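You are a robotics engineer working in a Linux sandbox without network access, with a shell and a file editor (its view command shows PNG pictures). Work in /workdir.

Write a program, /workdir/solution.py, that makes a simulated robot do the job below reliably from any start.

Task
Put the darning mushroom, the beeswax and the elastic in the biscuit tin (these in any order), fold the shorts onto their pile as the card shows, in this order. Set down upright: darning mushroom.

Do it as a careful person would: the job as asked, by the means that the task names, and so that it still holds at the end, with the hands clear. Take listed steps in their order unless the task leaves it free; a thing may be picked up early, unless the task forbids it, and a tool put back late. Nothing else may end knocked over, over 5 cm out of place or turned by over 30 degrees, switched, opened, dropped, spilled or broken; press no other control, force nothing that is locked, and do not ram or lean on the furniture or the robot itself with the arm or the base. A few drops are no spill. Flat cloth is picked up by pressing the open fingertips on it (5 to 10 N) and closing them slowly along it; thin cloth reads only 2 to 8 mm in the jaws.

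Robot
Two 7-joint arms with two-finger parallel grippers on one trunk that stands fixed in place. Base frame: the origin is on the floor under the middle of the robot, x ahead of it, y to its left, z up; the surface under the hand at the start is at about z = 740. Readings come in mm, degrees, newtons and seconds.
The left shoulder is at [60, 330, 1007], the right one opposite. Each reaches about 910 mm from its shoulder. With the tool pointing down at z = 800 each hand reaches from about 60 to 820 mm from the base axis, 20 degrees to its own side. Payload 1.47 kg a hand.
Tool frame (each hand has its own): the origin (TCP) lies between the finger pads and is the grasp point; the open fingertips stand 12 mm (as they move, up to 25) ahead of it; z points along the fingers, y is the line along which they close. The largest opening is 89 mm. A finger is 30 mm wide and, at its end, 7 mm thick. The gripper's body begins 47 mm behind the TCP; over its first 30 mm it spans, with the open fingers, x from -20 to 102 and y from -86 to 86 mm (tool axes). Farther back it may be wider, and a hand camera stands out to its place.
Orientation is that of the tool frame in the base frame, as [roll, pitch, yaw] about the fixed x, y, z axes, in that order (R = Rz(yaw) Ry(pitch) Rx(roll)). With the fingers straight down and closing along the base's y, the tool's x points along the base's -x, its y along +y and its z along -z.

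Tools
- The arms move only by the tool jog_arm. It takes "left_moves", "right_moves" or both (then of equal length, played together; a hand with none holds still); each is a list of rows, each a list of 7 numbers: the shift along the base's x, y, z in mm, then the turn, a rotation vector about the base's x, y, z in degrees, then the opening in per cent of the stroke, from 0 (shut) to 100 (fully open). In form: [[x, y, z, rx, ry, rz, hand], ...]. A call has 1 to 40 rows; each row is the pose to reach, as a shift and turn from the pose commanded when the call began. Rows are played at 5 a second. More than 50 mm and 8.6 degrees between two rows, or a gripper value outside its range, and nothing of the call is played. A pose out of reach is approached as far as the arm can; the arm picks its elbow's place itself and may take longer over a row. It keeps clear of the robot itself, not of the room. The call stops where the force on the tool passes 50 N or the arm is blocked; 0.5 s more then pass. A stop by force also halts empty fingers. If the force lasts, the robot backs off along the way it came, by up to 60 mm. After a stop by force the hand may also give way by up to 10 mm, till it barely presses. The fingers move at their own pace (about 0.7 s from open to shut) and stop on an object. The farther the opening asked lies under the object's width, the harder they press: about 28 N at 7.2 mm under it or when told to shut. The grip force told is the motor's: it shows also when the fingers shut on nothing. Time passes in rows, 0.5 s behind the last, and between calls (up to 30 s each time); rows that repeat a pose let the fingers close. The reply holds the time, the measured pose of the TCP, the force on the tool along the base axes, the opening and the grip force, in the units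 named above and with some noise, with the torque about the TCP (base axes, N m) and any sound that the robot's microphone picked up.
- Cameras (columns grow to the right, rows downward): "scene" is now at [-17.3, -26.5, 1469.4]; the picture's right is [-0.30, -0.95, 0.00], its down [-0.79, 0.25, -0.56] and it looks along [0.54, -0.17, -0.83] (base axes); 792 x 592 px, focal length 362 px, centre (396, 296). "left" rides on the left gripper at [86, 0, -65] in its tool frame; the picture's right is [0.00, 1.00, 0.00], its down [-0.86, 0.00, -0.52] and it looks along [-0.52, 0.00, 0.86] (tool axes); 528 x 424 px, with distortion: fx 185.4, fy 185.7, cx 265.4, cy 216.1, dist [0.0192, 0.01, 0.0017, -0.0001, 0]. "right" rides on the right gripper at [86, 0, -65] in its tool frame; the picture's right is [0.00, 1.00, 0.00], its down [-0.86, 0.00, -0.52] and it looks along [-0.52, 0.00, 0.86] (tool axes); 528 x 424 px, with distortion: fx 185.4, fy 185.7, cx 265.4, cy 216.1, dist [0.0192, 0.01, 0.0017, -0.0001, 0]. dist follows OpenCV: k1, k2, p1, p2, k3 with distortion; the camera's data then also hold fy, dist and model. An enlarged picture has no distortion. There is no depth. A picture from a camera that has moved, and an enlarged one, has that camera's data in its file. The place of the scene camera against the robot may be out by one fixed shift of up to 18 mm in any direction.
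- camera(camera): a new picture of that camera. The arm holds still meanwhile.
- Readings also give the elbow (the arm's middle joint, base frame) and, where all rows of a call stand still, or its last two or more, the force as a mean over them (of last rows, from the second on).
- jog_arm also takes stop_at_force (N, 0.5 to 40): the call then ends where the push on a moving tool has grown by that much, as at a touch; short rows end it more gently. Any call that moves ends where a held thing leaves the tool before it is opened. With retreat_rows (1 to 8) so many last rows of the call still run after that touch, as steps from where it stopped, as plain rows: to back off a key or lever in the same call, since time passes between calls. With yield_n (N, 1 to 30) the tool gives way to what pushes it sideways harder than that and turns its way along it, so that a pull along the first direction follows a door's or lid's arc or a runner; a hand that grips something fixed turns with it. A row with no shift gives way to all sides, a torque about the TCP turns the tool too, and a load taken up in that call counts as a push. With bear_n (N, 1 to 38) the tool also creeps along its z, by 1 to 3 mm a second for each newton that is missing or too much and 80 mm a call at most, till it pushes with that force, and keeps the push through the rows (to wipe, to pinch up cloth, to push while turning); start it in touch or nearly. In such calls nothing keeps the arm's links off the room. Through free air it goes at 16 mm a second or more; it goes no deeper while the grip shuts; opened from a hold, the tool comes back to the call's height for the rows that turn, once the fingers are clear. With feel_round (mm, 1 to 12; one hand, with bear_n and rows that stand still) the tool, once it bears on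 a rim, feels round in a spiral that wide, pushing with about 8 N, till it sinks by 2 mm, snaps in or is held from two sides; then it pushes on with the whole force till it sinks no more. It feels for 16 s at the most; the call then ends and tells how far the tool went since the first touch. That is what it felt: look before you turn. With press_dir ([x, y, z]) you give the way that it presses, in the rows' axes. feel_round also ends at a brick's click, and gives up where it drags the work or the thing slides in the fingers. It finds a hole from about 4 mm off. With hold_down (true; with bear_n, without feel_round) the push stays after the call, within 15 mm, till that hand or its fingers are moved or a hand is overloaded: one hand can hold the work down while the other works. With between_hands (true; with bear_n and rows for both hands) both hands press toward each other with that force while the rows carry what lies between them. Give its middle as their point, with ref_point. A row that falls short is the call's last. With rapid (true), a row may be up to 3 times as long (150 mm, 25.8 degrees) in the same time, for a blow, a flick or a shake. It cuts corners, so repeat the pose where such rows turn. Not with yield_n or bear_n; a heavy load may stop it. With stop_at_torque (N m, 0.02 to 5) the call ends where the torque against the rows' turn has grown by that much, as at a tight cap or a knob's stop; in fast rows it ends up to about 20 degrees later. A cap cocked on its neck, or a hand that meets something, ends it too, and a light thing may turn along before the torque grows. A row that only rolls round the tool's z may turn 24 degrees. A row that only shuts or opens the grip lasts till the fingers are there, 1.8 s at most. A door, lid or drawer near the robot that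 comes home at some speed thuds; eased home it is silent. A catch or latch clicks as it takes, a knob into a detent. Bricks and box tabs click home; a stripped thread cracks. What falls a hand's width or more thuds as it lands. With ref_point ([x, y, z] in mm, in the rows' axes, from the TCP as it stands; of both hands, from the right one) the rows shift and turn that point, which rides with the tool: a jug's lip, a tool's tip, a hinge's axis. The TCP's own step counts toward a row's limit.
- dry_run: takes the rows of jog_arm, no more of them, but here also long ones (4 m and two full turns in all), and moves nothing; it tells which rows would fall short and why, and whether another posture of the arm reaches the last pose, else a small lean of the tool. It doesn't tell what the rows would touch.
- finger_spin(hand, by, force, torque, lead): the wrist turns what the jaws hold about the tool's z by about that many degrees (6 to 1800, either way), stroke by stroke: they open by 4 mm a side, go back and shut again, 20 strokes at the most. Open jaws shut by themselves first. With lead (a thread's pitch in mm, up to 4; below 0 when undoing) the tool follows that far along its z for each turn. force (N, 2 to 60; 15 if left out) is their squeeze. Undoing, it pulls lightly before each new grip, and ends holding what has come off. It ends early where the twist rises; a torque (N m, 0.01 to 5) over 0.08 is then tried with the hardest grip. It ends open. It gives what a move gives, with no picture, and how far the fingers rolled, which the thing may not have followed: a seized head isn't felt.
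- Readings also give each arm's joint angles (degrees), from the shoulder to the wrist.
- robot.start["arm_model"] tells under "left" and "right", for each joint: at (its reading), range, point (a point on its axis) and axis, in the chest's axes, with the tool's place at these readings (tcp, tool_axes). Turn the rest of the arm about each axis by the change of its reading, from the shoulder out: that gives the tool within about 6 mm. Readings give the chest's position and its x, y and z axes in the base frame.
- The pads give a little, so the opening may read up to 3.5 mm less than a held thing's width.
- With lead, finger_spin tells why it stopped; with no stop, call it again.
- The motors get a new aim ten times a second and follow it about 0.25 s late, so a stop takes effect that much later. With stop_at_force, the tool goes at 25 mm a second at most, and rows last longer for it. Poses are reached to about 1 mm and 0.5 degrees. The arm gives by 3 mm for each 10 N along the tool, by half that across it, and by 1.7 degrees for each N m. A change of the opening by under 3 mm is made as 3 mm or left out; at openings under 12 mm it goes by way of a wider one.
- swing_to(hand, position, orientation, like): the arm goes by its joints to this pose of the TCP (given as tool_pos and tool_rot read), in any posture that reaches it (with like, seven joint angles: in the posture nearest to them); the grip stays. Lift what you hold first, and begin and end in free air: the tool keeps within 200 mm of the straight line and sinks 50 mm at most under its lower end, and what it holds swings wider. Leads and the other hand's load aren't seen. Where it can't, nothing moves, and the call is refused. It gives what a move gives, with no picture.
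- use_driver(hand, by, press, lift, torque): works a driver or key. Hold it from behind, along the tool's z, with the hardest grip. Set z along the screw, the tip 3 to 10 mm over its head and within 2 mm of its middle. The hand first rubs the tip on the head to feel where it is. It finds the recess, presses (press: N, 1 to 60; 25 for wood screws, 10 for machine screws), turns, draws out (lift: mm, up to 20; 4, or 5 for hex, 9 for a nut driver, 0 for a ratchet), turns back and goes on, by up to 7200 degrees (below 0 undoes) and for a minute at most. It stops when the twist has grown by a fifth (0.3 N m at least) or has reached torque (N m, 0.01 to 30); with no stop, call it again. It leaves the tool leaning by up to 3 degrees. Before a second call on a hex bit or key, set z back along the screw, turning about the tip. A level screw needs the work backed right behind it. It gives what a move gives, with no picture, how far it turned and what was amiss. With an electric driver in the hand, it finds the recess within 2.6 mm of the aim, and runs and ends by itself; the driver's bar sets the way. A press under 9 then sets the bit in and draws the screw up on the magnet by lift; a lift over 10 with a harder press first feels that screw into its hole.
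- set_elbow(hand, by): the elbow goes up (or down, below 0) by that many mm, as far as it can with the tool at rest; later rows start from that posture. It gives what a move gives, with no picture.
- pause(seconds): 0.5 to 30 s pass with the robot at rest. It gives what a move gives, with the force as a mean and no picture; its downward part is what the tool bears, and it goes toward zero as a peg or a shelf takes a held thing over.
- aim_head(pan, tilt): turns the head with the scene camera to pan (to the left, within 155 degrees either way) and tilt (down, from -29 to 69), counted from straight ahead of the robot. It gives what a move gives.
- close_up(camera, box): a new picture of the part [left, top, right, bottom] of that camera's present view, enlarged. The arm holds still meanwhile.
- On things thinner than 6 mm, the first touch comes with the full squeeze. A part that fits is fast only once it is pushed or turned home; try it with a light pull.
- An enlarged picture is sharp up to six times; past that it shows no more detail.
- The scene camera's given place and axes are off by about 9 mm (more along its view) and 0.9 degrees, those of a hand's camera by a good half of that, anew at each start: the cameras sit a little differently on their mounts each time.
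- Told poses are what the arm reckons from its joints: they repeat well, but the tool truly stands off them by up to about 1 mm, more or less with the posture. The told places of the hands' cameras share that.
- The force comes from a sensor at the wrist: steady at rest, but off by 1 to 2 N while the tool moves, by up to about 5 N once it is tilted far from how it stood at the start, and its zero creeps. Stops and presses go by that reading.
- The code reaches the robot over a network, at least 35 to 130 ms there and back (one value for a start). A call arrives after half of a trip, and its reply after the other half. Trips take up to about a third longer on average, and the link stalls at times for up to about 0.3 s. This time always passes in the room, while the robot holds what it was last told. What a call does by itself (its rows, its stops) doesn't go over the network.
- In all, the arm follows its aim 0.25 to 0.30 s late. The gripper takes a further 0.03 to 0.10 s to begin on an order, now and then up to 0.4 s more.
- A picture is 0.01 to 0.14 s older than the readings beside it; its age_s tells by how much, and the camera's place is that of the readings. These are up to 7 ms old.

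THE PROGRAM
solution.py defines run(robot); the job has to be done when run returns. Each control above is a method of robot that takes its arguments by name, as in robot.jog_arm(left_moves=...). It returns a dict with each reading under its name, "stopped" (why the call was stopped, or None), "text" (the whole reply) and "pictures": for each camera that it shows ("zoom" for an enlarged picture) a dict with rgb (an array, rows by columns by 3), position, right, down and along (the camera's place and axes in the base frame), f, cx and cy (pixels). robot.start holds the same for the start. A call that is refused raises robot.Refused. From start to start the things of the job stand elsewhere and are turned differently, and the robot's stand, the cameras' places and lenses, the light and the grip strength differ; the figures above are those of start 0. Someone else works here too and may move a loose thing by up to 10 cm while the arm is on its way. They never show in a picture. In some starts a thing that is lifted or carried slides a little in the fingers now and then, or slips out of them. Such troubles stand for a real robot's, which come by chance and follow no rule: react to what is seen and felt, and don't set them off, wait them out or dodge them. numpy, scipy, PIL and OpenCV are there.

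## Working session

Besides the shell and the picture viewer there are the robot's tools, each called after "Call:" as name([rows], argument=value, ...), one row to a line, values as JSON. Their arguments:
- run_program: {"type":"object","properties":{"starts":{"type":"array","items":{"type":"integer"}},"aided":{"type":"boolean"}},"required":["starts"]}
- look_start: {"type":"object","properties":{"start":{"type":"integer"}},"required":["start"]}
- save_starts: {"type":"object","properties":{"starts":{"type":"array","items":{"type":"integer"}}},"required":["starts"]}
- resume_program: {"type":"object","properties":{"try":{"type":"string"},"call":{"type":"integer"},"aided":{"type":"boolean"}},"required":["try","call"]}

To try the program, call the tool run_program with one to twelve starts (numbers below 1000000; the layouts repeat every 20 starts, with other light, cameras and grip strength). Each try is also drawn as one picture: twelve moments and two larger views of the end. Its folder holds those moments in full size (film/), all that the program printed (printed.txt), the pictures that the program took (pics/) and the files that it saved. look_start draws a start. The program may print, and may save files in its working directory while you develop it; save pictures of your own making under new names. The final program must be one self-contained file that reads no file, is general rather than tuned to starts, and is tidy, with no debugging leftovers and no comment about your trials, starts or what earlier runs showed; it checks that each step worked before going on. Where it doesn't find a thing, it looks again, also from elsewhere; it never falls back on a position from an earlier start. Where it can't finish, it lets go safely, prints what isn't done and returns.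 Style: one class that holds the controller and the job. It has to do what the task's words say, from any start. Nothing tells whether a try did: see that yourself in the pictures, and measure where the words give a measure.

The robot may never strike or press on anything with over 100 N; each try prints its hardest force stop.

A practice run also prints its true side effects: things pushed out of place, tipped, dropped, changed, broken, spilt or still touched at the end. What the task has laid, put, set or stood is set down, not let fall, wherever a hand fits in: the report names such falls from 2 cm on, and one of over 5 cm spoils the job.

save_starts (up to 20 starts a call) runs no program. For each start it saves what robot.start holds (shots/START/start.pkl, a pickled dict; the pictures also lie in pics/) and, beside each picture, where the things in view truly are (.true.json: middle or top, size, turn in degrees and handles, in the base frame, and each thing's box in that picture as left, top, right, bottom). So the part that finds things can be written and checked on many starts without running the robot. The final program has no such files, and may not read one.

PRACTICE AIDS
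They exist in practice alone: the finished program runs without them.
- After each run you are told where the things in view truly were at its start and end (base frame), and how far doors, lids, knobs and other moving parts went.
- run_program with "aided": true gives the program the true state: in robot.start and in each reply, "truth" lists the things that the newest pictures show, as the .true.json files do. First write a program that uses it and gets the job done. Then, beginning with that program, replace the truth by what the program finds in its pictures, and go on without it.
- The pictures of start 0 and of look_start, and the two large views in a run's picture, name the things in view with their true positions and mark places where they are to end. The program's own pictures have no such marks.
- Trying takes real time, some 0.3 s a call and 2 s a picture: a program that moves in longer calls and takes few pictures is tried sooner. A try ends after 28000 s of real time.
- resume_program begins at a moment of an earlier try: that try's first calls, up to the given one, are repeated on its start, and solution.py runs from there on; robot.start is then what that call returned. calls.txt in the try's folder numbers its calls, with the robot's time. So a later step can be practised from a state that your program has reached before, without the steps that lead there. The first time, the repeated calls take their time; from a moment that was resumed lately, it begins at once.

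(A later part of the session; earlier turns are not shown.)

```bash
cd /workdir && cat src/35_things.py src/40_stow.py
```

```text
    # ------------------------------------------------------------------ finding the small things

    def patches(self, view, mask, heights, least, most):
        """For each patch of a view's mask, its outlines as laid on the level planes at these heights."""
        mask = cv2.morphologyEx(mask.astype(np.uint8), cv2.MORPH_OPEN, np.ones((3, 3), np.uint8))
        matrix = self.projection(view)
        planes = [np.linalg.inv(np.column_stack([matrix[:, :2], matrix @ [0, 0, z, 1]])) for z in heights]
        for contour in cv2.findContours(mask, cv2.RETR_EXTERNAL, cv2.CHAIN_APPROX_NONE)[0]:
            outlines = [cv2.perspectiveTransform(contour.astype(np.float32), plane)[:, 0] for plane in planes]
            if least < cv2.contourArea(outlines[0]) < most:
                yield outlines

    def blocks(self, view, mask, floor, height, size):
        """(misfit, frame) for each patch taken as an upright block, with u along its longer side."""
        for outlines in self.patches(view, mask, (floor + 1, floor + height - 1), 0.5 * np.prod(size), 4 * np.prod(size)):
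            area, base = cv2.intersectConvexConvex(*(cv2.convexHull(outline) for outline in outlines))
            if area > 0.4 * np.prod(size):
                middle, sides, angle = cv2.minAreaRect(base)
                yield abs(np.sort(sides) / np.sort(size) - 1).max(), np.array([*middle, angle + 90 * (sides[0] < sides[1])])

    def rounds(self, view, mask, z, radius):
        """(misfit, frame) for the largest circle in each patch."""
        for outline, in self.patches(view, mask, [z], 1.5 * radius ** 2, 7 * radius ** 2):
            corner = outline.min(axis=0) - 2
            filled = np.zeros(np.ceil(4 * (np.ptp(outline, axis=0) + 4)).astype(int)[::-1], np.uint8)
            cv2.fillPoly(filled, [np.round(4 * (outline - corner)).astype(np.int32)], 1)
            depth = cv2.distanceTransform(filled, cv2.DIST_L2, 5) / 4
            middle = corner + np.argwhere(depth > 0.9 * depth.max()).mean(axis=0)[::-1] / 4
            yield abs(depth.max() / radius - 1), np.array([*middle, 0])

    def ring(self, view, image, xy, radius, z):
        """The image's values on a level circle."""
        pixels = self.project(view, [[*(xy + radius * self.heading(angle)), z] for angle in range(0, 360, 15)])
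        return map_coordinates(image, pixels.T[::-1], order=1, mode="nearest")

    @staticmethod
    def tin_colour(view):
        red, green, blue = np.moveaxis(view["colour"] + 0.02, -1, 0)
        return (blue > 1.45 * red) & (blue > 1.25 * green)

    def spot(self, name, view, floor=TABLE):
        """The frame of the named thing, standing on that floor, if the view shows it."""
        red, green, blue = np.moveaxis(view["colour"] + 0.02, -1, 0)
        if name == "tin":
            found = [(3 * misfit, frame) for misfit, frame
                     in self.blocks(view, self.tin_colour(view), floor, self.TIN_HEIGHT, self.TIN)]
        elif name == "beeswax":
            yellow = (green > 1.55 * blue) & (red < 1.5 * green) & (red > 0.2)
            found = [(misfit, frame) for misfit, frame in self.blocks(view, yellow, floor, 20, (40, 28))
                     if np.median(self.ring(view, red, frame[:2], 10, floor + 20)) > 0.7]
        elif name == "darning mushroom":
            wood = (red > 1.33 * blue) & (green > 1.15 * blue) & (red < 1.4 * green) & (red > 0.25)
            found = [(misfit, frame) for misfit, frame in self.rounds(view, wood, floor + 16, 27.5)
                     if np.median(self.ring(view, green / blue, frame[:2], 20, floor + 16)) < 1.6
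                     and np.median(self.ring(view, red, frame[:2], 20, floor + 16)) > 0.55]
        else:
            warmth = np.log(red / blue)
            found = [(misfit / 2, frame) for level in (0.04, 0.12)
                     for misfit, frame in self.rounds(view, (warmth > level) & (red > 0.6), floor + 25, 8.5)
                     if self.ring(view, blue, frame[:2], 16, floor + 25).min() > 0.93
                     and self.ring(view, warmth, frame[:2], 16, floor + 25).max() < 0.04]
        misfit, frame = min(found, key=lambda candidate: candidate[0], default=(1, None))
        return frame if misfit < 0.2 else None

    def note(self, view):
        """Take down the places of the tin and the things that the view shows. Gives their names."""
        seen = []
        for name in ("tin", *self.THINGS):
            frame = self.spot(name, view)
            if frame is not None and name != "tin" and self.in_tin(frame):
                frame = self.spot(name, view, self.TIN_FLOOR)
            if frame is not None:
                before = self.places.get(name, frame)[2]
                frame[2] = before + (frame[2] - before + 90) % 180 - 90
                self.places[name] = frame
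                seen.append(name)
        return seen

    def in_tin(self, frame):
        return "tin" in self.places and all(abs(self.to_frame(self.places["tin"], frame[:2])) < self.TIN / 2 - 10)

    def locate(self, name):
        """Look for a thing from above: where it was last seen, then all over the table's left part."""
        known = [(self.places[key][:2], 200, 270) for key in dict.fromkeys((name, "tin")) if key in self.places]
        for xy, radius, height in known + [(np.array(xy), 280, 360) for xy in self.SEARCH]:
            if name in self.note(self.look_from_above("left", xy, radius, height)):
                return
        self.places.pop(name, None)
        raise self.Failed(f"the {name} is not to be seen" + " standing upright" * (name == "darning mushroom"))
    # ------------------------------------------------------------------ filling the tin

    def box_distance(self, frame, half, points):
        """The signed distances of points from a rounded box."""
        beyond = abs(self.to_frame(frame, points)) - half[:2]
        return np.linalg.norm(np.maximum(beyond, 0), axis=1) + np.minimum(beyond.max(axis=1), 0) - half[2]

    def room(self, name, points):
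        """How far the points keep from the tin's wall and from the things other than the named one."""
        gaps = [abs(self.box_distance(self.places["tin"], (*(self.TIN / 2 - 11), 8), points)) - 3]
        gaps += [self.box_distance(self.places[other], thing["half"], points)
                 for other, thing in self.THINGS.items() if other != name and other in self.places]
        return np.min(gaps)

    def finger_points(self, xy, yaw, opening):
        return self.to_base([*xy, yaw], [(u, side * (opening / 2 + v)) for u in (-15, 0, 15)
                                         for v in (0, 6, 12) for side in (1, -1)])

    def hand_pose(self, xy, z, yaw):
        """The left hand's pose with its fingertips at that place, leaning only as its reach demands."""
        yaw = self.wrist_yaw("left", xy, yaw)
        return self.tip_pose(xy, z, yaw, self.lean_to_reach("left", self.tip_pose(xy, self.TABLE + 75, yaw), spare=8))

    def plan_grasp(self, name, shorts):
        """The pose, the thing's width and the opening that leave the fingers most room."""
        thing, frame = self.THINGS[name], self.places[name]
        easiest = self.azimuth("left", frame) + 70
        if name == "beeswax":
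            ways = [(frame[2], 28, 0), (frame[2] + 90, 40, 3)]
        else:
            ways = [(easiest + turn, thing["width"], abs(turn) / 60) for turn in range(-90, 90, 10)]

        def merit(option):
            yaw, width, cost, slack = option
            points = self.finger_points(frame[:2], yaw, width + slack)
            cloth = min(-cv2.pointPolygonTest(shorts, point.tolist(), True) for point in points)
            return min(self.room(name, points), max(cloth, -4) + 4, 12) - cost + slack / 5

        yaw, width, _, slack = max(((*way, slack) for way in ways for slack in (24, 16, 10)), key=merit)
        floor = self.TIN_FLOOR if self.in_tin(frame) else self.TABLE
        return self.hand_pose(frame[:2], floor + thing["tips"], yaw), width, width + slack

    def pick(self, name, shorts):
        """Grasp the thing, if it still stands where it was seen. Gives its width in the jaws, else None."""
        before = self.places[name]
        grasp, width, opening = self.plan_grasp(name, shorts)
        self.grip["left"] = 100 * opening / self.STROKE
        self.rise("left", self.HOVER)
        self.go("left", self.at_height(grasp, self.HOVER))
        if name not in self.note(self.look("left", before[:2], 150)):
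            return None
        again, width_now, _ = self.plan_grasp(name, shorts)
        if np.linalg.norm(self.places[name][:2] - before[:2]) > 12 or width_now != width:
            return None
        self.go("left", self.at_height(again, self.HOVER))
        if not self.touch_down("left", again[2], force=4):
            self.set_fingers({"left": 0}, rows=3)
            if width - 6 < self.opening("left") < width + 4:
                return width
            self.set_fingers({"left": opening})
        self.rise("left", self.HOVER)
        return None

    def plan_place(self, name, width, wanted):
        """The hand's pose for setting the thing down in the tin, with room round it."""
        thing, tin = self.THINGS[name], self.places["tin"]
        rim = [np.sign(self.heading(angle)) * thing["half"][:2] + thing["half"][2] * self.heading(angle)
               for angle in range(5, 360, 15)]

        def merit(option):
            xy, yaw = self.to_base(tin, option[:2]), tin[2] + option[2]
            body = self.to_base([*xy, yaw + 90 * (width != thing["width"])], rim)
            room = self.room(name, np.vstack([body, xy, self.finger_points(xy, yaw, width + 10)]))
            stretch = min(0, self.reach_left("left", self.tip_pose(xy, self.TABLE + 75, 0)) - 8)
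            return min(room, wanted) - np.linalg.norm(np.subtract(option[:2], thing["home"])) / 30 + stretch / 8

        u, v, turn = max(((u, v, turn) for u in range(-48, 49, 4) for v in range(-36, 37, 4) for turn in (0, 90)), key=merit)
        return self.hand_pose(self.to_base(tin, (u, v)), self.TIN_FLOOR + thing["tips"], tin[2] + turn)

    def holds(self, width):
        return self.opening("left") > width - 8

    def carry(self, name, goal, width):
        """Carry the thing just over the tin's rim, round the mushroom, to above the goal."""
        z = self.TABLE + self.TIN_HEIGHT + 12 + self.THINGS[name]["tips"] + self.TIP
        start, goal = self.at_height(self.pose("left"), z), self.at_height(goal, z)
        way = [start, goal]
        if name != "darning mushroom" and "darning mushroom" in self.places:
            stretch = np.array([*start[:2], self.bearing(goal - start)])
            u, v = self.to_frame(stretch, self.places["darning mushroom"][:2])
            if 0 < u < np.linalg.norm(goal[:2] - start[:2]) and abs(v) < 70:
                aside = self.to_base(stretch, [u, v - np.copysign(90, v)])
                way.insert(1, np.array([*aside, *((start + goal)[2:] / 2)]))
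        for pose in way:
            if self.holds(width):
                self.go("left", pose, step=20)

    def place(self, name, width):
        """Take the held thing to the tin and set it down on its floor. It may slip out on the way."""
        for room in (10, 14, 18):
            goal = self.plan_place(name, width, room)
            self.carry(name, goal, width)
            if self.holds(width) and self.follow_tin():
                goal = self.plan_place(name, width, room)
                self.carry(name, goal, width)
            if self.holds(width) and not self.touch_down("left", goal[2] + 14):
                self.touch_down("left", goal[2] - 8, force=2.5, step=1.5)
            self.say(f'touch {self.tcp("left")[2] - goal[2]:.1f} {self.opening("left")}')
            if not self.holds(width) or self.tcp("left")[2] < goal[2] + 15:
                break
        if self.holds(width):
            self.set_fingers({"left": width + 12}, rows=2)
        self.rise("left", self.HOVER)
        self.grip["left"] = 100

    def follow_tin(self):
        """Fit the tin's outline to what shows of it past the held thing. Tells whether it has moved."""
        tin = self.places["tin"]
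        view = self.look("left", tin[:2], 220)
        blue = self.tin_colour(view).astype(np.float32)
        field = np.minimum(*(self.top_view(view, self.TABLE + z, blue) for z in (1, self.TIN_HEIGHT - 1)))
        normals = np.repeat([[1, 0], [0, 1], [-1, 0], [0, -1]], 15, axis=0)
        points = (normals + normals[:, ::-1] * np.tile(np.linspace(-0.85, 0.85, 15), 4)[:, None]) * self.TIN / 2
        frame, quality = self.fit_outline(field, points, normals, tin, 5, 2)
        if quality < 0.6:
            frame, quality = self.fit_outline(field, points, normals, tin, 110, 16)
        self.say(f'tin {np.linalg.norm(frame - tin):.0f} {quality:.2f}')
        if quality < 0.3 or np.linalg.norm(frame - tin) < 15:
            return False
        self.places["tin"] = frame
        for name in self.THINGS:
            if name in self.places and all(abs(self.to_frame(tin, self.places[name][:2])) < self.TIN / 2):
                inside = self.to_frame(tin, self.places[name][:2])
                self.places[name] = np.array([*self.to_base(frame, inside), self.places[name][2] + frame[2] - tin[2]])
        return True

    def stow(self, name, shorts):
        """Put a thing in the tin, and see that it stands there."""
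        for _ in range(7):
            self.locate(name)
            if self.in_tin(self.places[name]):
                return
            width = self.pick(name, shorts)
            self.say(f'picked {name} {width}')
            if width:
                self.place(name, width)
                self.places[name] = self.pose("left")[[0, 1, 3]]
        raise self.Failed(f"the {name} did not get into the tin")
```

```bash
cd /workdir && cat src/50_fold.py src/55_pile.py dev/devjob.py dev/r_all.py dev/mk2.sh
```

```text
    # ------------------------------------------------------------------ the shorts

    def pinch(self, poses, width, force=7):
        """Press the open fingertips {hand: pose} on the cloth and close them slowly along it."""
        for hand in poses:
            self.grip[hand] = 100 * width / self.STROKE
        if not self.move({hand: [pose + [0, 0, 70, 0, 0, 0], pose + [0, 0, 22, 0, 0, 0]]
                          for hand, pose in poses.items()}):
            raise self.Failed("the hands did not get over the cloth")
        for hand, pose in poses.items():
            if not self.touch_down(hand, pose[2] - 15):
                raise self.Failed("the fingertips felt nothing under them")
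        self.set_fingers({hand: 0 for hand in poses}, rows=8, bear_n=force, press_dir=[0, 0, -1])
        self.set_fingers({hand: 0 for hand in poses})

    def fit_outline(self, field, points, normals, guess, shift=45, turn=10):
        """The frame near guess that lays an outline on the edge of the cloth, and how well."""
        def score(frame, image, gap):
            inside, outside = (self.to_base(frame, points + side * gap * normals) - self.MAP_ORIGIN for side in (-1, 1))
            return np.mean(np.maximum(0, map_coordinates(image, inside.T[::-1], order=1)
                                      - map_coordinates(image, outside.T[::-1], order=1)))

        coarse, fine = (cv2.GaussianBlur(field, (0, 0), sigma) for sigma in (3.5, 2))
        steps = np.arange(-shift, shift + 1, 5)
        best = max((guess + (dx, dy, angle) for dx in steps for dy in steps for angle in range(-turn, turn + 1, 2)),
                   key=lambda frame: score(frame, coarse, 6))
        fit = minimize(lambda frame: -score(frame, fine, 2.5), best, method="Nelder-Mead",
                       options={"initial_simplex": best + np.vstack([np.zeros(3), np.diag([3, 3, 1])]), "xatol": 0.1})
        return fit.x, score(fit.x, field, 5)

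    @staticmethod
    def edge_points(shape):
        """Points along an outline, with their outward normals."""
        tangents = np.roll(shape, -5, axis=0) - np.roll(shape, 5, axis=0)
        normals = tangents[:, ::-1] * [1, -1] / np.linalg.norm(tangents, axis=1, keepdims=True)
        normals *= np.sign(cv2.contourArea(shape.astype(np.float32), True))
        return shape[::6], normals[::6]

    def fold_leg_on_leg(self, frame, shape):
        """Lift the left edge by both corners, draw the shorts to where both arms reach, lay it over."""
        P = self.P
        length = shape[abs(shape[:, 1]) < 40, 0].max()
        holds = {"left": P['hu'], "right": length - P['wu']}
        edges = {hand: abs(shape[abs(shape[:, 0] - u) < 4, 1]).max() for hand, u in holds.items()}
        pinches = {}
        for hand, u in holds.items():
            xy = self.to_base(frame, [u, edges[hand] - P['in'][hand]])
            upright = self.tip_pose(xy, self.TABLE + 3, frame[2])
            pinches[hand] = self.tip_pose(xy, self.TABLE + 3, frame[2], self.lean_to_reach(hand, upright + [0, 0, 70, 0, 0, 0], frame[2], spare=45))

        def held(hand, axis, v, height, angle):
            """The hand's pose with its fingertips at v and height, the left half turned by angle."""
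            sideways = np.interp(angle, [0, 90, 130, 180], P['lean'][hand]) * self.heading(axis[2] + 90)
            for forward in range(0, 46, 3):
                pose = self.tip_pose(self.to_base(axis, [holds[hand], v]), self.TABLE + 4 + height, pinches[hand][3],
                                     sideways + forward * self.heading(axis[2]))
                if self.reach_left(hand, pose) >= 25:
                    break
            return pose

        def rising(hand, axis, angle):
            radius = edges[hand] - 14
            v, height = self.heading(angle) * (radius, radius + P['high'][hand])
            return held(hand, axis, v, height, angle)

        def falling(hand, axis, angle):
            hinge = P['hinge'][hand]
            v, height = self.heading(angle) * (edges[hand] - P['short'][hand] - hinge, edges[hand] - P['low'][hand])
            return held(hand, axis, v - hinge, max(height, P['end'][hand]), angle)

        for hand, pose in pinches.items():
            self.swing(hand, self.at_height(pose, self.TABLE + 170) - [40 * (hand == 'right'), 0, 0, 0, 0, 0], hand == 'left')
        self.pinch(pinches, 45)
        self.say('pinched')
        waist = self.to_base(frame, [length, 0])
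        waist += [np.clip(760 - waist[0], -85, -25), np.clip(-60 - waist[1], 30, 230)]
        goal = np.array([*(waist - length * self.heading(-14)), -14])
        frame = np.array([*self.to_base(frame, [0, 15]), frame[2]])
        stages = ((15, 0.15), (30, 0.4), (45, 0.7), (58, 0.95), (72, 1), (90, 1))
        if not self.move({hand: [rising(hand, frame + part * (goal - frame), angle) for angle, part in stages]
                          for hand in holds}, step=25):
            raise self.Failed("the left half could not be lifted")
        points, normals = self.edge_points(shape)
        lower = points[:, 1] < -25
        view = self.look("scene", self.to_base(goal, [length / 2, -110]), 280)
        frame, quality = self.fit_outline(self.redness(self.top_view(view, self.TABLE + 4)), points[lower], normals[lower], goal + [0, -25, 6], 55, 12)
        self.say(f'apex fit {frame.round(1)} {quality:.2f}')
        if not self.move({hand: [rising(hand, frame, 86)] + [falling(hand, frame, angle) for angle in range(90, 181, 15)]
                          for hand in holds}, step=20):
            raise self.Failed("the left half could not be laid over")
        self.say('down')
        self.set_fingers({hand: 30 for hand in holds}, rows=3)
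        wipe = np.array([*(P['wipe'] * self.heading(frame[2] - 90)), 0, 0, 0, 0])
        starts = {hand: self.pose(hand) + [0, 0, P['wz'][hand], 0, 0, 0] for hand in holds}
        self.move({hand: [start, start + wipe] for hand, start in starts.items()}, step=20)
        for hand in ('right', 'left'):
            self.rise(hand, self.TABLE + 110)
        self.go('left', self.pose('left') + [0, 150, 100, 0, 0, 0])
        self.rest("left")
        return frame, length

    def measure_halved(self, frame, shape):
        """The frame of the halved shorts, their length, and where across the frame their fold lies."""
        length = shape[abs(shape[:, 1]) < 40, 0].max()
        middle = self.to_base(frame, [length / 2, -110])
        view = self.look_from_above("right", middle, 250, 400, 110)
        points, normals = self.edge_points(shape)
        lower = points[:, 1] < -40
        field = self.redness(self.top_view(view, self.TABLE + 6))
        frame, quality = self.fit_outline(field, points[lower], normals[lower], frame, 20, 4)
        u, v = self.to_frame(frame, self.cloth_near(view, middle, self.TABLE + 12)).T
        seam = np.median(v[(abs(u - 0.68 * length) < 0.2 * length) & (v > -70)])
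        length = np.median(u[(u > u.max() - 25) & (abs(v + 65) < 35)])
        self.say(f'fold1 len {length:.0f} q {quality:.2f} seam {seam:.0f} ext {u.min():.0f} {v.min():.0f} {u.max():.0f} {v.max():.0f}')
        self.keep('f1', view=view, frame=frame, shape=shape, length=length, c=middle, seam=seam)
        return frame, length, seam

    def pile_frame(self, outline):
        """The frame of folded shorts, at the waistband's corner on the long fold, and their outline in it."""
        corners = cv2.boxPoints(cv2.minAreaRect(outline))
        notch = min(corners, key=lambda corner: cv2.pointPolygonTest(outline, corner.tolist(), True))
        yaw = self.bearing(notch - corners.mean(axis=0)) + 45
        sides = [self.bearing(side) for side in corners - np.roll(corners, 1, axis=0)]
        frame = np.array([*corners.mean(axis=0), max(sides, key=lambda side: np.cos(np.radians(side - yaw)))])
        for _ in range(3):
            u, v = self.to_frame(frame, outline).T
            fold = (v > v.max() - 25) & (u > u.min() + 30) & (u < u.max() - 30)
            band = (u > u.max() - 25) & (v > v.max() - 115) & (v < v.max() - 30)
            slope, offset = np.polyfit(u[fold], v[fold], 1)
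            top = np.median(u[band])
            frame = np.array([*self.to_base(frame, [top, offset + slope * top]), frame[2] + np.degrees(np.arctan(slope))])
        return frame, self.to_frame(frame, outline)

    @staticmethod
    def packet_length(shape):
        near = shape[(shape[:, 0] < shape[:, 0].min() + 30) & (abs(shape[:, 1] + 100) < 70)]
        return -np.median(near[:, 0])

    def find_pile(self, shorts):
        """The pile's frame and outline. The spread shorts, with their middle at shorts, are passed over."""
        for offset in ((0, -400), (-120, -560), (150, -560), (150, -250)):
            view = self.look_from_above("right", shorts + offset, 300, 380, 90)
            found = [outline for outline in self.cloth_outlines(view, self.PILE_TOP)
                     if cv2.contourArea(outline) < 70000 and np.linalg.norm(self.centroid(outline) - shorts) > 250]
            if found:
                middle = self.centroid(found[0])
                view = self.look_from_above("right", middle, 210, 330, 90)
                return self.pile_frame(self.cloth_near(view, middle, self.PILE_TOP))
        raise self.Failed("the pile was not found")

    def fold_onto_pile(self, frame, length, seam, pile, pile_length):
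        """Lift the halved shorts by the line of the second fold and lay them down, hems first."""
        P = self.P
        yaw = self.wrist_yaw("right", self.to_base(pile, [0, -100]), pile[2] - 90) - pile[2]
        xy = self.to_base(frame, [length - P['a'], seam - P['b']])
        pinch = self.tip_pose(xy, self.TABLE + 8, frame[2] + yaw)
        self.swing("right", self.at_height(pinch, self.TABLE + 150))
        self.pinch({"right": pinch}, P['w'], P['f'])
        self.say('pinch2')

        def held(u, height, lean, aside=0):
            xy = self.to_base(pile, [u, P['dv'] - P['b'] - aside])
            for forward in range(int(lean), 50, 2):
                pose = self.tip_pose(xy, self.PILE_TOP + height, pile[2] + yaw, forward * self.heading(pile[2]))
                if self.reach_left("right", pose) >= 15:
                    break
            return pose

        hang = P['a'] - P['tuck']
        over = next((u for u in range(P['over'], 0, -5) if np.hypot(*held(u, hang + 45, 0, P['side'])[4:]) < 42), 0)
        self.go("right", self.at_height(pinch, self.PILE_TOP + hang + 60), step=20)
        self.say('hang0')
        self.go("right", held(over, hang + 45, P['lean1'], P['side']), step=25)
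        self.state = self.robot.pause(seconds=P['pause'])
        self.say(f'hang {over} {np.hypot(*self.pose("right")[4:]):.0f}')
        end = P['d'] - pile_length
        span = min(over - end, hang + 20)
        self.go("right", *[held(over - span * np.sin(np.radians(angle)), max(hang * np.cos(np.radians(angle)), P['e']),
                                np.interp(angle, [0, 60], [P['lean1'], 42]), P['side'] * (1 - angle / 90))
                           for angle in range(0, 91, 10)], held(end, P['e'], 42), step=15)
        self.say('laid')
        self.set_fingers({"right": P['open']}, rows=3)
        pose = self.pose("right")
        back = np.append(-45 * self.tool_axes("right")[:, 2], [0, 0, 0])
        self.go("right", pose + back, pose + back + [0, 0, 60, 0, 0, 0], step=20)


    def pat(self, frame, spots, top):
        """Press the cloth lightly at the spots (u, v, the fingers' spread direction) of a frame."""
        self.grip["right"] = 45
        for index, (u, v, across) in enumerate(spots):
            xy = self.to_base(frame, [u, v])
            pose = self.tip_pose(xy, top + 50, self.wrist_yaw("right", xy, frame[2] + across))
            pose = self.tip_pose(xy, top + 50, pose[3], self.lean_to_reach("right", pose))
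            if index == 0:
                self.swing("right", pose + [0, 0, 60, 0, 0, 0])
            self.go("right", pose)
            self.touch_down("right", pose[2] - 55)
            self.rise("right", pose[2])

import pickle,time,os,traceback
class Spy:
    def __init__(s,r): s.r=r; s.start=r.start; s.Refused=r.Refused; s.truth=r.start.get('truth',[]); s.n=0; s.log=open('log.txt','w'); s.t0=time.time(); s.views=[]
    def __getattr__(s,name):
        def f(**kw):
            try: r=getattr(s.r,name)(**kw)
            except s.Refused as e: print('REFUSED',name,e); raise
            s.n+=1
            if r.get('truth'): s.truth=r['truth']
            if name in('jog_arm','swing_to'):
                print(s.n,name,r['clock'],f'rt={time.time()-s.t0:.0f}',{k:v for k,v in kw.items() if 'moves' not in k and name=='jog_arm'},*[f"{h[0]} {r[h+'_tool_pos']} F{r[h+'_contact_force']} o{r[h+'_opening']} g{r[h+'_gripper_force']} {[int(j) for j in r[h+'_joint angles']]} e{[int(j) for j in r[h+'_elbow']]}" for h in('left','right') if h+'_moves' in kw or kw.get('hand')==h],(r['stopped'] or '')[:90],file=s.log,flush=True)
                for l in r['text'].split('\n'):
                    if 'joints allow' in l: continue
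                    if ':' not in l[:45] or 'reach' in l or 'sound' in l or 'heard' in l or 'micro' in l: print('!!',s.n,l[:200])
            return r
        return f
class DevJob(Job):
    P=dict(hu=30,wu=22,short=dict(left=34,right=20),high=dict(left=8,right=-3),end=dict(left=12,right=14),hinge=dict(left=-5,right=0),low=dict(left=38,right=17),wipe=45,lean=dict(left=[0,-35,-35,-24],right=[0,0,12,20]))
    P.update(a=35,b=85,r=10,loop=15,lead=25,wipe2=35,w=58,taut=60,wz=dict(left=10,right=0),f=8,dv=0,turn=0,tuck=22,over=15,d=15,e=18,lean2=42,open=30)
    P.update(bl=30,br=175,da=-10,l2=15,sp=2,taut=25,e=16)
    P.update(a=199,b=92,w=58,f=8,tuck=22,over=60,taut=20,d=17,e=22,lean2=42,open=25,side=42,twist=0,fade=[0,90],dv=6,turn=0)
    P.update(lean1=0,pause=2,a=197,d=18,side=48,w=64,tuck=24)
    P['in']=dict(left=3,right=1)
    def __init__(s,robot): super().__init__(Spy(robot))
    def cloth(s):
        for t in s.robot.truth:
            if t['name']=='red shorts': return t
    QUIET=('pinched','apex','down','laid')
    def say(s,tag):
        t=s.cloth()
        if tag.startswith(s.QUIET): return print(s.robot.n,tag,s.opening('left'),s.opening('right'),t,file=s.robot.log)
        print(s.robot.n,tag,f"t={s.state['clock']} op={s.opening('left')},{s.opening('right')}",*([f"c={[int(x) for x in t['centre']]} top={t['top_z']:.0f}",str([[int(x) for x in c] for c in t['own_corners']]+[[int(x) for x in t['neck']]]).replace(' ','')] if t else []))
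    def keep(s,name,**kw):
        for v in kw.values():
            if isinstance(v,dict): v.pop('colour',None)
        pickle.dump(dict(kw,err=s.camera_error,mount=s.mount,lens=s.lens,truth=s.robot.truth,n=s.robot.n),open(name+'.pkl','wb'))
    def load(s,f):
        k=pickle.load(open(f,'rb')); s.camera_error=k['err']; s.mount=k['mount']; s.lens=k['lens']
        for h in s.SIDE: s.grip[h]=0 if s.state[h+'_gripper_force']>5 or s.opening(h)<12 else min(100,s.opening(h)/.888)
        return k
    def __new__(cls,robot):
        if set(robot.start['pictures'])!={'left','right','scene'}:
            import copy; b=pickle.load(open('/workdir/shots/0/start.pkl','rb'))['pictures']; robot.start['pictures']=b
def run(robot):
    j=DevJob(robot)
    try: main(j)
    except j.Failed as e: print('FAILED',e,j.robot.n)
def variant(j,V,key=''):
    k=0
    while True:
        try: os.mkdir(f'/workdir/dev/slots/{key}_{k}'); break
        except FileExistsError: k+=1
    j.P=dict(j.P,**V[k%len(V)]); print('VARIANT',V[k%len(V)]); return V[k%len(V)]
def final(j,pile_,ps,name,z=780,pile=None):
    real=pile_ if pile is None else pile; pile=pile_
    c=j.to_base(pile,[-105,-110]); v=j.look_from_above('right',c,210,370,90); t=j.cloth()
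    s=j.to_frame(pile,j.cloth_near(v,c,z))
    print(j.robot.n,name,'ext',s.min(0).round(),s.max(0).round(),*(['top',t['top_z'],str([[*j.to_frame(pile,p[:2]).astype(int).tolist(),int(p[2])] for p in t['own_corners']+[t['neck']]]).replace(' ','')] if t else []))
    j.keep(name,view=v,c=c,pile=real,at=pile,ps=ps,lines=[j.to_base(pile,ps[::4])])
def side(j,pile,which=0):
    if which==0: p=np.array([*j.to_base(pile,[-120,110]),840,pile[2]-90,*(42*j.heading(pile[2]-90))])
    else: p=np.array([*j.to_base(pile,[-270,-110]),850,pile[2]-60,*(42*j.heading(pile[2]-10))])
    j.rise('right',900); j.go('right',j.at_height(p,900),p)
    j.look('right',j.to_base(pile,[-105,-110]),125); j.rise('right',900)
def stereo(j,pile,name,ps=None):
    c=j.to_base(pile,[-105,-110]); V=[j.look_from_above('right',c,165,330,90)]; p=j.pose('right')
    a=p[3]
    for d in ((-30,65),(-30,-65)):
        q=p.copy(); q[:2]=j.to_base([*p[:2],a],d)
        while j.reach_left('right',q)<15: q[:2]-=10*j.heading(j.azimuth('right',q))
        j.go('right',q); V.append(j.look('right',c,165))
    t=j.cloth(); print(j.robot.n,name,*(['top',t['top_z'],str([[*j.to_frame(pile,p[:2]).astype(int).tolist(),int(p[2])] for p in t['own_corners']+[t['neck']]]).replace(' ','')] if t else []))
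    for v in V: v.pop('colour')
    j.keep(name,views=V,c=c,pile=pile,ps=ps)
def main(j):
    s0=j.say
    def say(tag):
        if tag.startswith(('tin','touch','picked')):
            print(j.robot.n,tag,file=j.robot.log)
            w=tag.split()
            if 'None' in tag or (w[0]=='tin' and float(w[1])>12) or (w[0]=='touch' and abs(float(w[1]))>3): print(j.robot.n,tag)
        elif tag.startswith(('hang','pinch2')): print(j.robot.n,tag,j.opening('right'),end='; ')
        elif tag.startswith('fold1'):
            t=j.cloth(); print(j.robot.n,tag,t and t['top_z'])
        else: s0(tag)
    j.say=say
    m=j.calibrate()
    shorts=j.cloth_near(j.look('scene',m,340),m,744)
    j.note(j.look('scene',m+[-30,400],380))
    j.locate('tin')
    for name in j.THINGS: j.stow(name,shorts)
    j.rest('left')
    pile,ps=j.find_pile(m); pl=j.packet_length(ps); j.rest('right')
    frame,shape=j.garment_frame(j.cloth_near(j.look('scene',m,340),m,744))
    j.keep('f0',frame=frame,shape=shape,pile=pile,ps=ps,m=m,places=j.places)
    frame,length=j.fold_leg_on_leg(frame,shape)
    frame,length,seam=j.measure_halved(frame,shape)
    variant(j,VARIANTS,str(np.round((m+[15,30])/50).astype(int)))
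    j.fold_onto_pile(frame,length,seam,pile,pl)
    j.rise('right',900)
    j.pat(pile,[(-183,-175,0),(-188,-105,0),(-175,-40,0),(-130,-175,90),(-75,-155,90),(-30,-120,90),(-55,-30,90),(-125,-30,90)],768)
    final(j,pile,ps,'f3')
    j.rest('right')
#!/bin/bash
cd /workdir; rm -rf dev/slots; mkdir -m 777 dev/slots; cat src/[0-9]*.py dev/devjob.py - > solution.py; python3 -m py_compile solution.py
```

```bash
cd /workdir && cat dev/vf.py dev/mm.py dev/off.py dev/tab.py dev/hs.py dev/r_f2.py; ls runs | tail -40; python3 dev/vf.py 038 f3 785 160
```

```text
exec(open('/workdir/dev/off.py').read())
import os
# vf.py run_prefix name z half
ims=[]; z=float(sys.argv[3]); h=int(sys.argv[4])
hw=160
for r in sys.argv[1].split(','):
  if r=='-': r=os.path.basename(sorted(glob.glob('/workdir/runs/*'))[-1])[:3]
  for f in sorted(glob.glob(f'/workdir/runs/{r}_*/{sys.argv[2]}.pkl')):
    k=pickle.load(open(f,'rb')); j=job(); j.camera_error=k['err']; v=k['view']; j.balance(v,k['c'],h)
    top=j.top_view(v,z); red=j.redness(top)>.5; top=top*(0.8/np.median(top[red][:,0])); top=np.where(red[...,None],top[...,:1]**2*1.5*np.array([1,.62,.62],'f4'),top*.6)
    T=[t for t in k['truth'] if t['name']=='red shorts']
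    im=show(j,top,k['c'],(h,hw),182/hw,[c[:2] for c in T[0]['own_corners']]+[T[0]['neck'][:2]] if T else [],k.get('lines',[]))
    cv2.putText(im,f.split('/')[-2]+' '+f.split('/')[-1][:-4],(5,20),0,.6,(255,0,0),2); ims.append(im)
grid(ims,min(len(ims),4))
import sys,glob,cv2,numpy as np
# mm.py cols scale run:idx ...
a=sys.argv[1:]; cols=int(a[0]); sc=float(a[1]); W,H=int(792*sc),int(592*sc); ims=[]
for x in a[2:]:
    r,ii=x.split(':'); run=glob.glob(f'/workdir/runs/*{r}')[-1]
    fs=[f for f in sorted(glob.glob(run+'/pics/*.png')) if not f.split('/')[-1].startswith('000')]
    for i in ii.split(','):
        f=fs[int(i)]; im=cv2.resize(cv2.imread(f),(W,H),interpolation=cv2.INTER_AREA); cv2.putText(im,r+' '+i+' '+f.split('/')[-1][:3],(5,18),0,.55,(0,255,255),2); ims.append(im)
while len(ims)%cols: ims.append(np.zeros_like(ims[0]))
cv2.imwrite('/workdir/view/m.png',np.vstack([np.hstack(ims[i:i+cols]) for i in range(0,len(ims),cols)]))
import sys,pickle,glob,numpy as np,cv2,types
src=''.join(open(f).read() for f in sorted(glob.glob('/workdir/src/[0-9]*.py')))
exec(compile(src,'sol','exec'))
def job(n=0):
    r=types.SimpleNamespace(start=pickle.load(open(f'/workdir/shots/{n%20}/start.pkl','rb')),Refused=Exception)
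    return Job(r)
def show(j,top,c,half=(200,200),s=1.5,pts=(),lines=()):
    x0,y0=(np.array(c)-half-j.MAP_ORIGIN).astype(int)
    im=cv2.getRectSubPix(top.astype('f4'),(2*half[0]+1,2*half[1]+1),tuple(float(v) for v in np.round(np.array(c)-j.MAP_ORIGIN)))
    im=np.clip(im*200,0,255).astype('u1')
    if im.ndim==2: im=cv2.cvtColor(im,cv2.COLOR_GRAY2RGB)
    im=cv2.resize(im.transpose(1,0,2)[::-1,::-1,::-1].copy(),None,fx=s,fy=s,interpolation=cv2.INTER_CUBIC)
    def px(p): p=np.array(p,float); return (int((np.round(c[1])+half[1]-p[1]+.5)*s),int((np.round(c[0])+half[0]-p[0]+.5)*s))
    for p in pts: cv2.drawMarker(im,px(p),(0,255,0),cv2.MARKER_CROSS,9,1)
    for l in lines: cv2.polylines(im,[np.array([px(p) for p in l])],True,(255,255,0),1)
    return im
def grid(ims,n,f='/workdir/view/o.png'):
    ims=list(ims)
    while len(ims)%n: ims.append(ims[0]*0)
    cv2.imwrite(f,np.vstack([np.hstack(ims[i:i+n]) for i in range(0,len(ims),n)]))
np.set_printoptions(precision=1,suppress=True,linewidth=150)
def surveys(pat='017'):
    for f in sorted(glob.glob(f'/workdir/runs/{pat}_*/sv.pkl')):
        n=int(f.split('start')[1].split('/')[0]); j=job(n); V,T,err,m,T0=pickle.load(open(f,'rb')); j.camera_error=err
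        yield n,j,V,T,m,T0
import json
def pic(run,i):
    run=sorted(glob.glob(f'/workdir/runs/*{run}'))[-1]
    f=[f for f in sorted(glob.glob(run+'/pics/*.png')) if not f.split('/')[-1].startswith('000')][i]
    d=json.load(open(f[:-4]+'.json')); d={k:(np.array(v,float) if isinstance(v,list) else v) for k,v in d.items()}
    d['rgb']=cv2.imread(f)[...,::-1].copy(); return d
exec(open('/workdir/dev/off.py').read())
import os,re
j=job()
r=sys.argv[1]
if r=='-': r=os.path.basename(sorted(glob.glob('/workdir/runs/*'))[-1])[:3]
for d in sorted(glob.glob(f'/workdir/runs/{r}_*')):
    if not os.path.exists(d+'/f3.pkl'): continue
    k=pickle.load(open(d+'/f1.pkl','rb')); t=[t for t in k['truth'] if t['name']=='red shorts'][0]
    P=np.array([j.to_frame(k['frame'],p[:2])-[k['length'],k['seam']] for p in t['own_corners']+[t['neck']]]).astype(int)
    k3=pickle.load(open(d+'/f3.pkl','rb')); t=[t for t in k3['truth'] if t['name']=='red shorts'][0]
    Q=np.array([j.to_frame(k3['pile'],p[:2]) for p in t['own_corners']+[t['neck']]]).astype(int)
    print(d[-3:],str(P.tolist()).replace(' ',''),'->',str(Q[[0,1,4]].tolist()).replace(' ',''),'yaw',round(k['frame'][2]),round(k3['pile'][2]))
exec(open('/workdir/dev/off.py').read())
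import os,time
def sweep(j,V,pile,zs=np.arange(736,830,2.),z0=785):
    U,W=np.meshgrid(np.arange(35,-245,-.5),np.arange(30,-250,-.5),indexing='ij'); xy=j.to_base(pile,np.stack([U,W],-1)); S=[]
    G=[np.log(np.asarray(v['rgb'],'f4').sum(2)+10) for v in V]; G=[cv2.GaussianBlur(g,(0,0),.9)-cv2.GaussianBlur(g,(0,0),5) for g in G]
    G=[g/np.sqrt(cv2.GaussianBlur(g*g,(0,0),6)+1e-6) for g in G]
    for z in zs:
        I=[cv2.remap(g,j.project(v,np.dstack([xy,np.full(U.shape,z)])).astype('f4'),None,cv2.INTER_LINEAR) for g,v in zip(G,V)]
        S.append(cv2.GaussianBlur(I[0]*I[1]+I[0]*I[2]+I[1]*I[2],(0,0),7)/3)
    S=np.array(S); Z=zs[S.argmax(0)]
    rgb=cv2.remap(np.asarray(V[0]['rgb']),j.project(V[0],np.dstack([xy,cv2.medianBlur(Z.astype('f4'),5)*0+z0])).astype('f4'),None,cv2.INTER_LINEAR)
    return Z,S.max(0),rgb
if __name__=='__main__':
  top=[];bot=[]
  for r in sys.argv[1].split(','):
    if r=='-': r=os.path.basename(sorted(glob.glob('/workdir/runs/*'))[-1])[:3]
    for f in sorted(glob.glob(f'/workdir/runs/{r}_*/{sys.argv[2]}.pkl')):
        k=pickle.load(open(f,'rb')); j=job(); j.camera_error=k['err']; dz=31*(k["c"][1]>-400); Z,S,rgb=sweep(j,k["views"],k["pile"],z0=785-dz)
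        im=cv2.applyColorMap(np.clip((Z-765+dz)*255/56,0,255).astype('u1'),cv2.COLORMAP_TURBO); im[S<.12]=0
        g=rgb[...,0].astype('f4'); g=np.clip((g/np.median(g[200:400,100:350]))**2*140,0,255); red=rgb[...,0]>1.3*rgb[...,1]; g=np.where(red[...,None],g[...,None]*[.7,.7,1.1],60).clip(0,255).astype('u1')
        z=(Z+dz)[(S>.15)&(Z+dz>779)&(Z+dz<825)&cv2.erode((red*1).astype("u1"),np.ones((25,25))).astype(bool)]; tag=f.split('/')[-2][4:]+' '+f.split('/')[-1][:-4]
        if len(z): print(tag,'pct10,50,90,99',np.percentile(z,[10,50,90,99]),'q',np.median(S).round(2))
        for a,L in((g,top),(im,bot)):
            cv2.polylines(a,[np.array([(2*(30-v),2*(35-u)) for u,v in k['ps'][::4]]).astype('i4')],True,(255,255,255),1)
            T=[t for t in k['truth'] if t['name']=='red shorts']
            for p in (T[0]['own_corners']+[T[0]['neck']] if T else []):
                u,v=j.to_frame(k['pile'],p[:2]); cv2.drawMarker(a,(int(2*(30-v)),int(2*(35-u))),(0,255,0),cv2.MARKER_CROSS,13,2)
            a=cv2.resize(a,(290,290),interpolation=cv2.INTER_AREA); cv2.putText(a,tag,(5,14),0,.5,(0,255,255),1); L.append(a)
  grid(top+bot,len(top))
def main(j):
    variant(j,[{},dict(w=50,sp=5),dict(e=26,taut=45)])
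    m=j.calibrate()
    pile,ps=j.find_pile(m); pl=j.packet_length(ps); j.rest('right')
    frame,shape=j.garment_frame(j.cloth_near(j.look('scene',m,340),m,744))
    frame,length=j.fold_leg_on_leg(frame,shape)
    c=j.to_base(frame,[length/2,-110])
    v=j.look_from_above('right',c,250,400,110); j.say('fold1')
    points,normals=j.edge_points(shape); lower=points[:,1]<-40
    frame,q=j.fit_outline(j.redness(j.top_view(v,746)),points[lower],normals[lower],frame,20,4)
    s=j.to_frame(frame,j.cloth_near(v,c,752)); seam=np.median(s[(abs(s[:,0]-.68*length)<.2*length)&(s[:,1]>-70),1])
    length=np.median(s[(s[:,0]>s[:,0].max()-25)&(abs(s[:,1]+65)<35),0])
    print(round(length),'frame',frame.round(1),round(q,2),'seam',seam.round(),'ext',s.min(0).round(),s.max(0).round())
    j.keep('f1',view=v,frame=frame,shape=shape,length=length,c=c,seam=seam,pile=pile,ps=ps)
    f=j.fold_hems_behind(frame,length,seam,pl)
    final(j,f,ps,'f2',752,pile=pile)
034_start265
034_start268
034_start269
035_start280
035_start282
035_start283
035_start284
035_start286
035_start287
035_start290
035_start291
035_start292
035_start294
035_start296
035_start298
036_start300
036_start301
036_start302
036_start303
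036_start306
036_start308
036_start309
036_start310
036_start312
036_start314
036_start317
036_start318
037_start301
038_start321
038_start322
038_start323
038_start329
038_start330
038_start337
038_start341
038_start342
038_start343
038_start349
038_start350
038_start357
```

View /workdir/view/o.png

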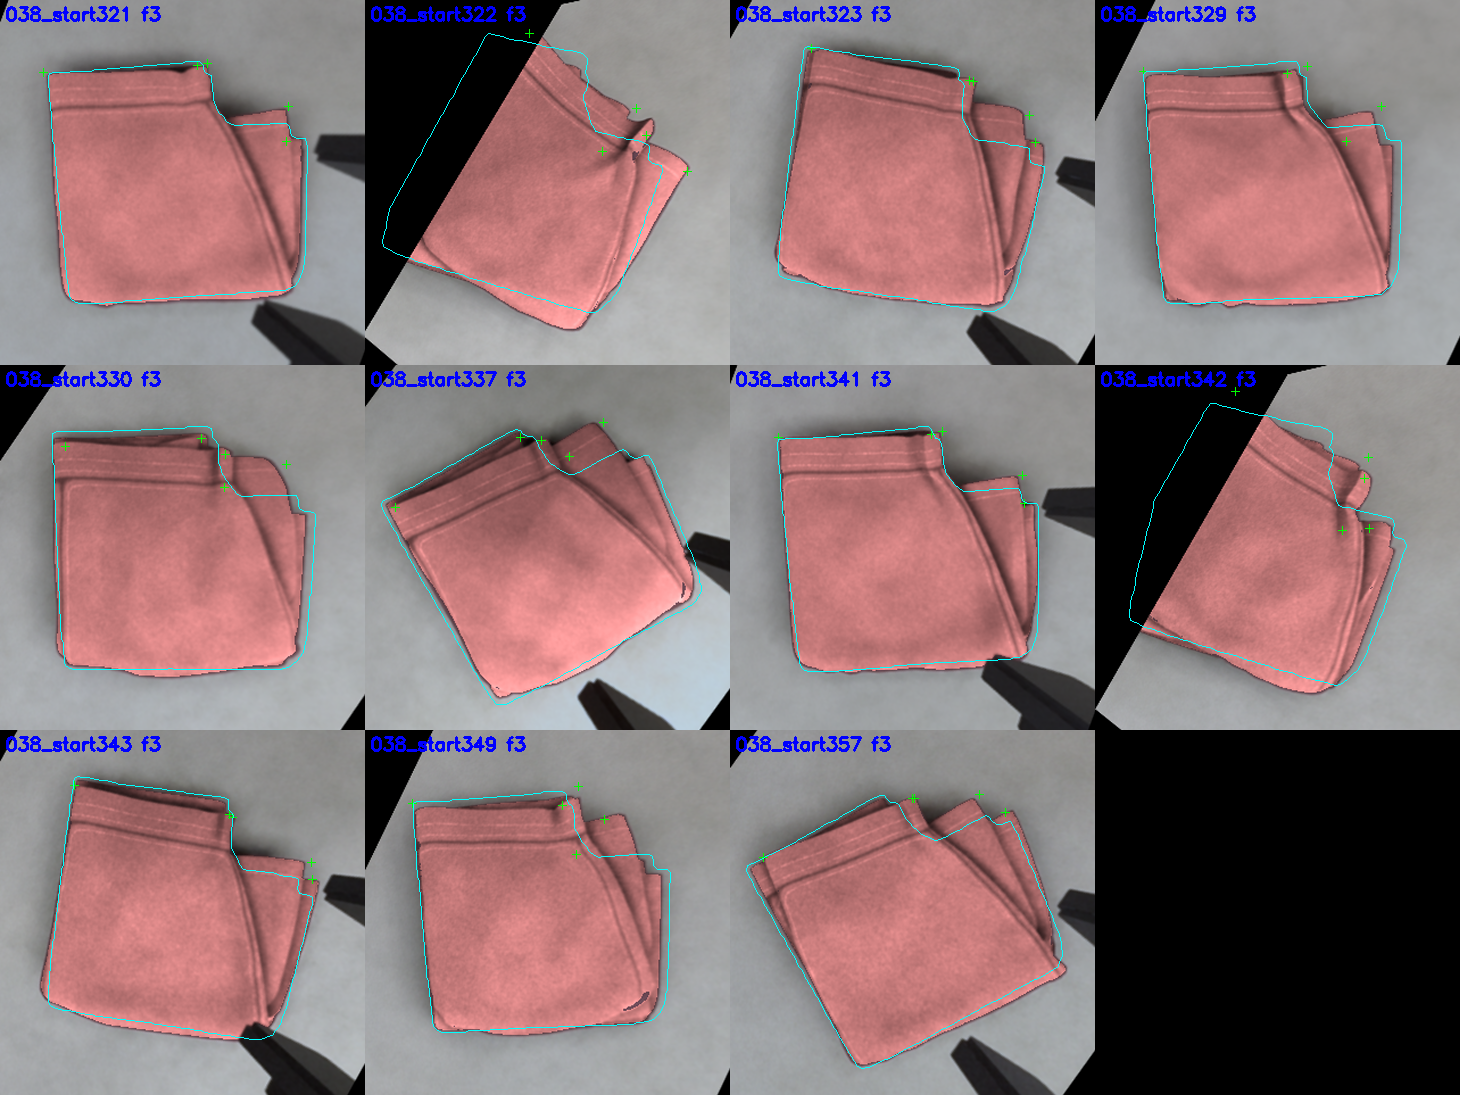

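```bash
cd /workdir && python3 dev/tab.py 038; ls runs/038_start350 runs/038_start350/pics | head -80; cat runs/038_start350/printed.txt
```

```text
321 [[-354,-223],[-361,-225],[2,-136],[1,-125],[4,5]] -> [[-78,-203],[-47,-208],[2,2]] yaw -2 6
322 [[-360,-230],[-368,-221],[-4,-133],[-2,-137],[-2,0]] -> [[-57,-138],[-36,-212],[1,-32]] yaw -2 -29
323 [[-355,-227],[-364,-227],[0,-139],[0,-133],[0,4]] -> [[-57,-212],[-34,-204],[0,-6]] yaw -4 -7
329 [[-354,-218],[-361,-225],[3,-136],[-2,-121],[6,4]] -> [[-74,-173],[-46,-206],[2,0]] yaw -1 5
330 [[-365,-222],[-370,-222],[-4,-136],[-4,-136],[-3,1]] -> [[-54,-149],[-37,-204],[-11,-11]] yaw -4 3
337 [[-359,-227],[-365,-225],[-2,-134],[-1,-137],[-1,0]] -> [[-45,-165],[-34,-206],[-8,-10]] yaw -3 30
341 [[-355,-223],[-362,-224],[1,-136],[0,-128],[4,2]] -> [[-75,-211],[-51,-212],[4,-2]] yaw -3 6
342 [[-355,-225],[-362,-227],[1,-135],[-2,-128],[1,5]] -> [[-69,-157],[-58,-178],[8,-24]] yaw -4 -22
343 [[-358,-228],[-367,-219],[-1,-137],[0,-138],[3,0]] -> [[-62,-219],[-48,-216],[-5,-1]] yaw -2 -7
349 [[-352,-219],[-359,-235],[4,-142],[0,-122],[4,4]] -> [[-56,-139],[-28,-167],[1,0]] yaw -1 5
357 [[-357,-219],[-363,-225],[0,-135],[0,-133],[1,2]] -> [[-68,-224],[-43,-212],[1,-19]] yaw -4 30
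runs/038_start350:
calls.txt
film
film.png
log.txt
pics
printed.txt
solution.py

runs/038_start350/pics:
000_left.json
000_left.png
000_right.json
000_right.png
000_scene.json
000_scene.png
003_zoom.json
003_zoom.png
004_zoom.json
004_zoom.png
007_zoom.json
007_zoom.png
009_zoom.json
009_zoom.png
013_zoom.json
013_zoom.png
016_zoom.json
016_zoom.png
018_zoom.json
018_zoom.png
019_zoom.json
019_zoom.png
022_zoom.json
022_zoom.png
024_zoom.json
024_zoom.png
027_zoom.json
027_zoom.png
034_zoom.json
034_zoom.png
043_zoom.json
043_zoom.png
045_zoom.json
045_zoom.png
048_zoom.json
048_zoom.png
051_zoom.json
051_zoom.png
054_zoom.json
054_zoom.png
057_zoom.json
057_zoom.png
060_zoom.json
060_zoom.png
063_zoom.json
063_zoom.png
066_zoom.json
066_zoom.png
069_zoom.json
069_zoom.png
072_zoom.json
072_zoom.png
075_zoom.json
075_zoom.png
078_zoom.json
078_zoom.png
081_zoom.json
081_zoom.png
084_zoom.json
084_zoom.png
39 picked elastic None
44 picked elastic None
49 picked elastic None
54 picked elastic None
59 picked elastic None
64 picked elastic None
69 picked elastic None
FAILED the elastic did not get into the tin 69
```

```bash
cd /workdir && python3 dev/mm.py 3 0.6 start350:12,13,14,15,16,17; tail -22 runs/038_start350/log.txt | cut -c1-220
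```

```text
43 jog_arm 64.0 rt=85 {} l [482.9, -41.8, 839.9] F[0.0, 0.0, -0.1] o67.9 g0.0 [21, 27, 22, 104, -13, 50, -81] e[220, 245, 1244] 
44 picked elastic None
45 jog_arm 65.3 rt=88 {} l [482.5, -42.3, 910.0] F[0.2, 0.5, -0.5] o67.9 g0.1 [20, 22, 24, 99, -10, 60, -83] e[197, 255, 1260] 
46 swing_to 67.2 rt=90 {} l [521.1, -47.0, 924.8] F[-0.4, -0.9, -0.6] o67.9 g0.1 [16, 44, 33, 64, -12, 89, -140] e[277, 235, 1185] 
48 jog_arm 69.6 rt=94 {} l [482.7, -41.1, 839.5] F[-0.3, 0.5, -0.3] o67.9 g0.1 [21, 27, 22, 104, -13, 50, -81] e[219, 246, 1244] 
49 picked elastic None
50 jog_arm 70.8 rt=97 {} l [483.0, -41.9, 909.8] F[0.4, 0.4, -0.7] o67.9 g0.1 [20, 22, 24, 99, -10, 60, -83] e[198, 256, 1260] 
51 swing_to 72.8 rt=100 {} l [521.3, -46.5, 924.7] F[-0.5, -0.1, -0.6] o67.9 g0.0 [16, 44, 33, 65, -12, 89, -140] e[278, 236, 1186] 
53 jog_arm 75.3 rt=104 {} l [482.8, -42.0, 840.1] F[-0.2, -0.1, 0.1] o67.9 g0.0 [21, 27, 22, 103, -13, 51, -80] e[219, 245, 1243] 
54 picked elastic None
55 jog_arm 76.6 rt=106 {} l [482.3, -42.0, 908.8] F[-0.4, -0.1, -0.7] o67.9 g0.1 [20, 22, 24, 99, -10, 60, -82] e[199, 255, 1259] 
56 swing_to 78.5 rt=109 {} l [521.1, -46.5, 924.9] F[-0.2, -0.1, -0.4] o67.9 g0.0 [16, 44, 33, 64, -12, 89, -140] e[278, 236, 1186] 
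58 jog_arm 80.9 rt=113 {} l [482.9, -41.6, 839.0] F[-0.1, 0.1, 0.0] o67.9 g0.2 [21, 28, 22, 103, -13, 51, -81] e[220, 246, 1243] 
59 picked elastic None
60 jog_arm 82.1 rt=116 {} l [482.0, -41.8, 910.2] F[-0.2, 0.2, -0.3] o67.9 g0.0 [20, 22, 24, 99, -10, 60, -83] e[198, 256, 1259] 
61 swing_to 84.1 rt=119 {} l [521.7, -46.5, 924.6] F[-0.4, 0.1, -0.9] o67.9 g0.1 [16, 44, 33, 65, -12, 89, -140] e[277, 235, 1186] 
63 jog_arm 86.5 rt=123 {} l [482.6, -41.7, 840.1] F[0.3, 0.1, -0.2] o67.9 g0.1 [21, 27, 23, 103, -13, 51, -80] e[219, 246, 1244] 
64 picked elastic None
65 jog_arm 87.7 rt=126 {} l [482.1, -41.8, 909.4] F[-0.2, 0.7, -0.7] o67.9 g0.0 [19, 22, 24, 99, -10, 60, -82] e[199, 256, 1260] 
66 swing_to 89.6 rt=129 {} l [521.3, -46.8, 924.2] F[-0.3, -0.4, -0.7] o67.9 g0.0 [16, 44, 33, 65, -12, 89, -140] e[279, 235, 1186] 
68 jog_arm 92.0 rt=132 {} l [483.3, -41.8, 840.2] F[-0.2, 0.1, -0.2] o67.9 g0.1 [20, 28, 23, 103, -13, 51, -80] e[220, 245, 1242] 
69 picked elastic None
```

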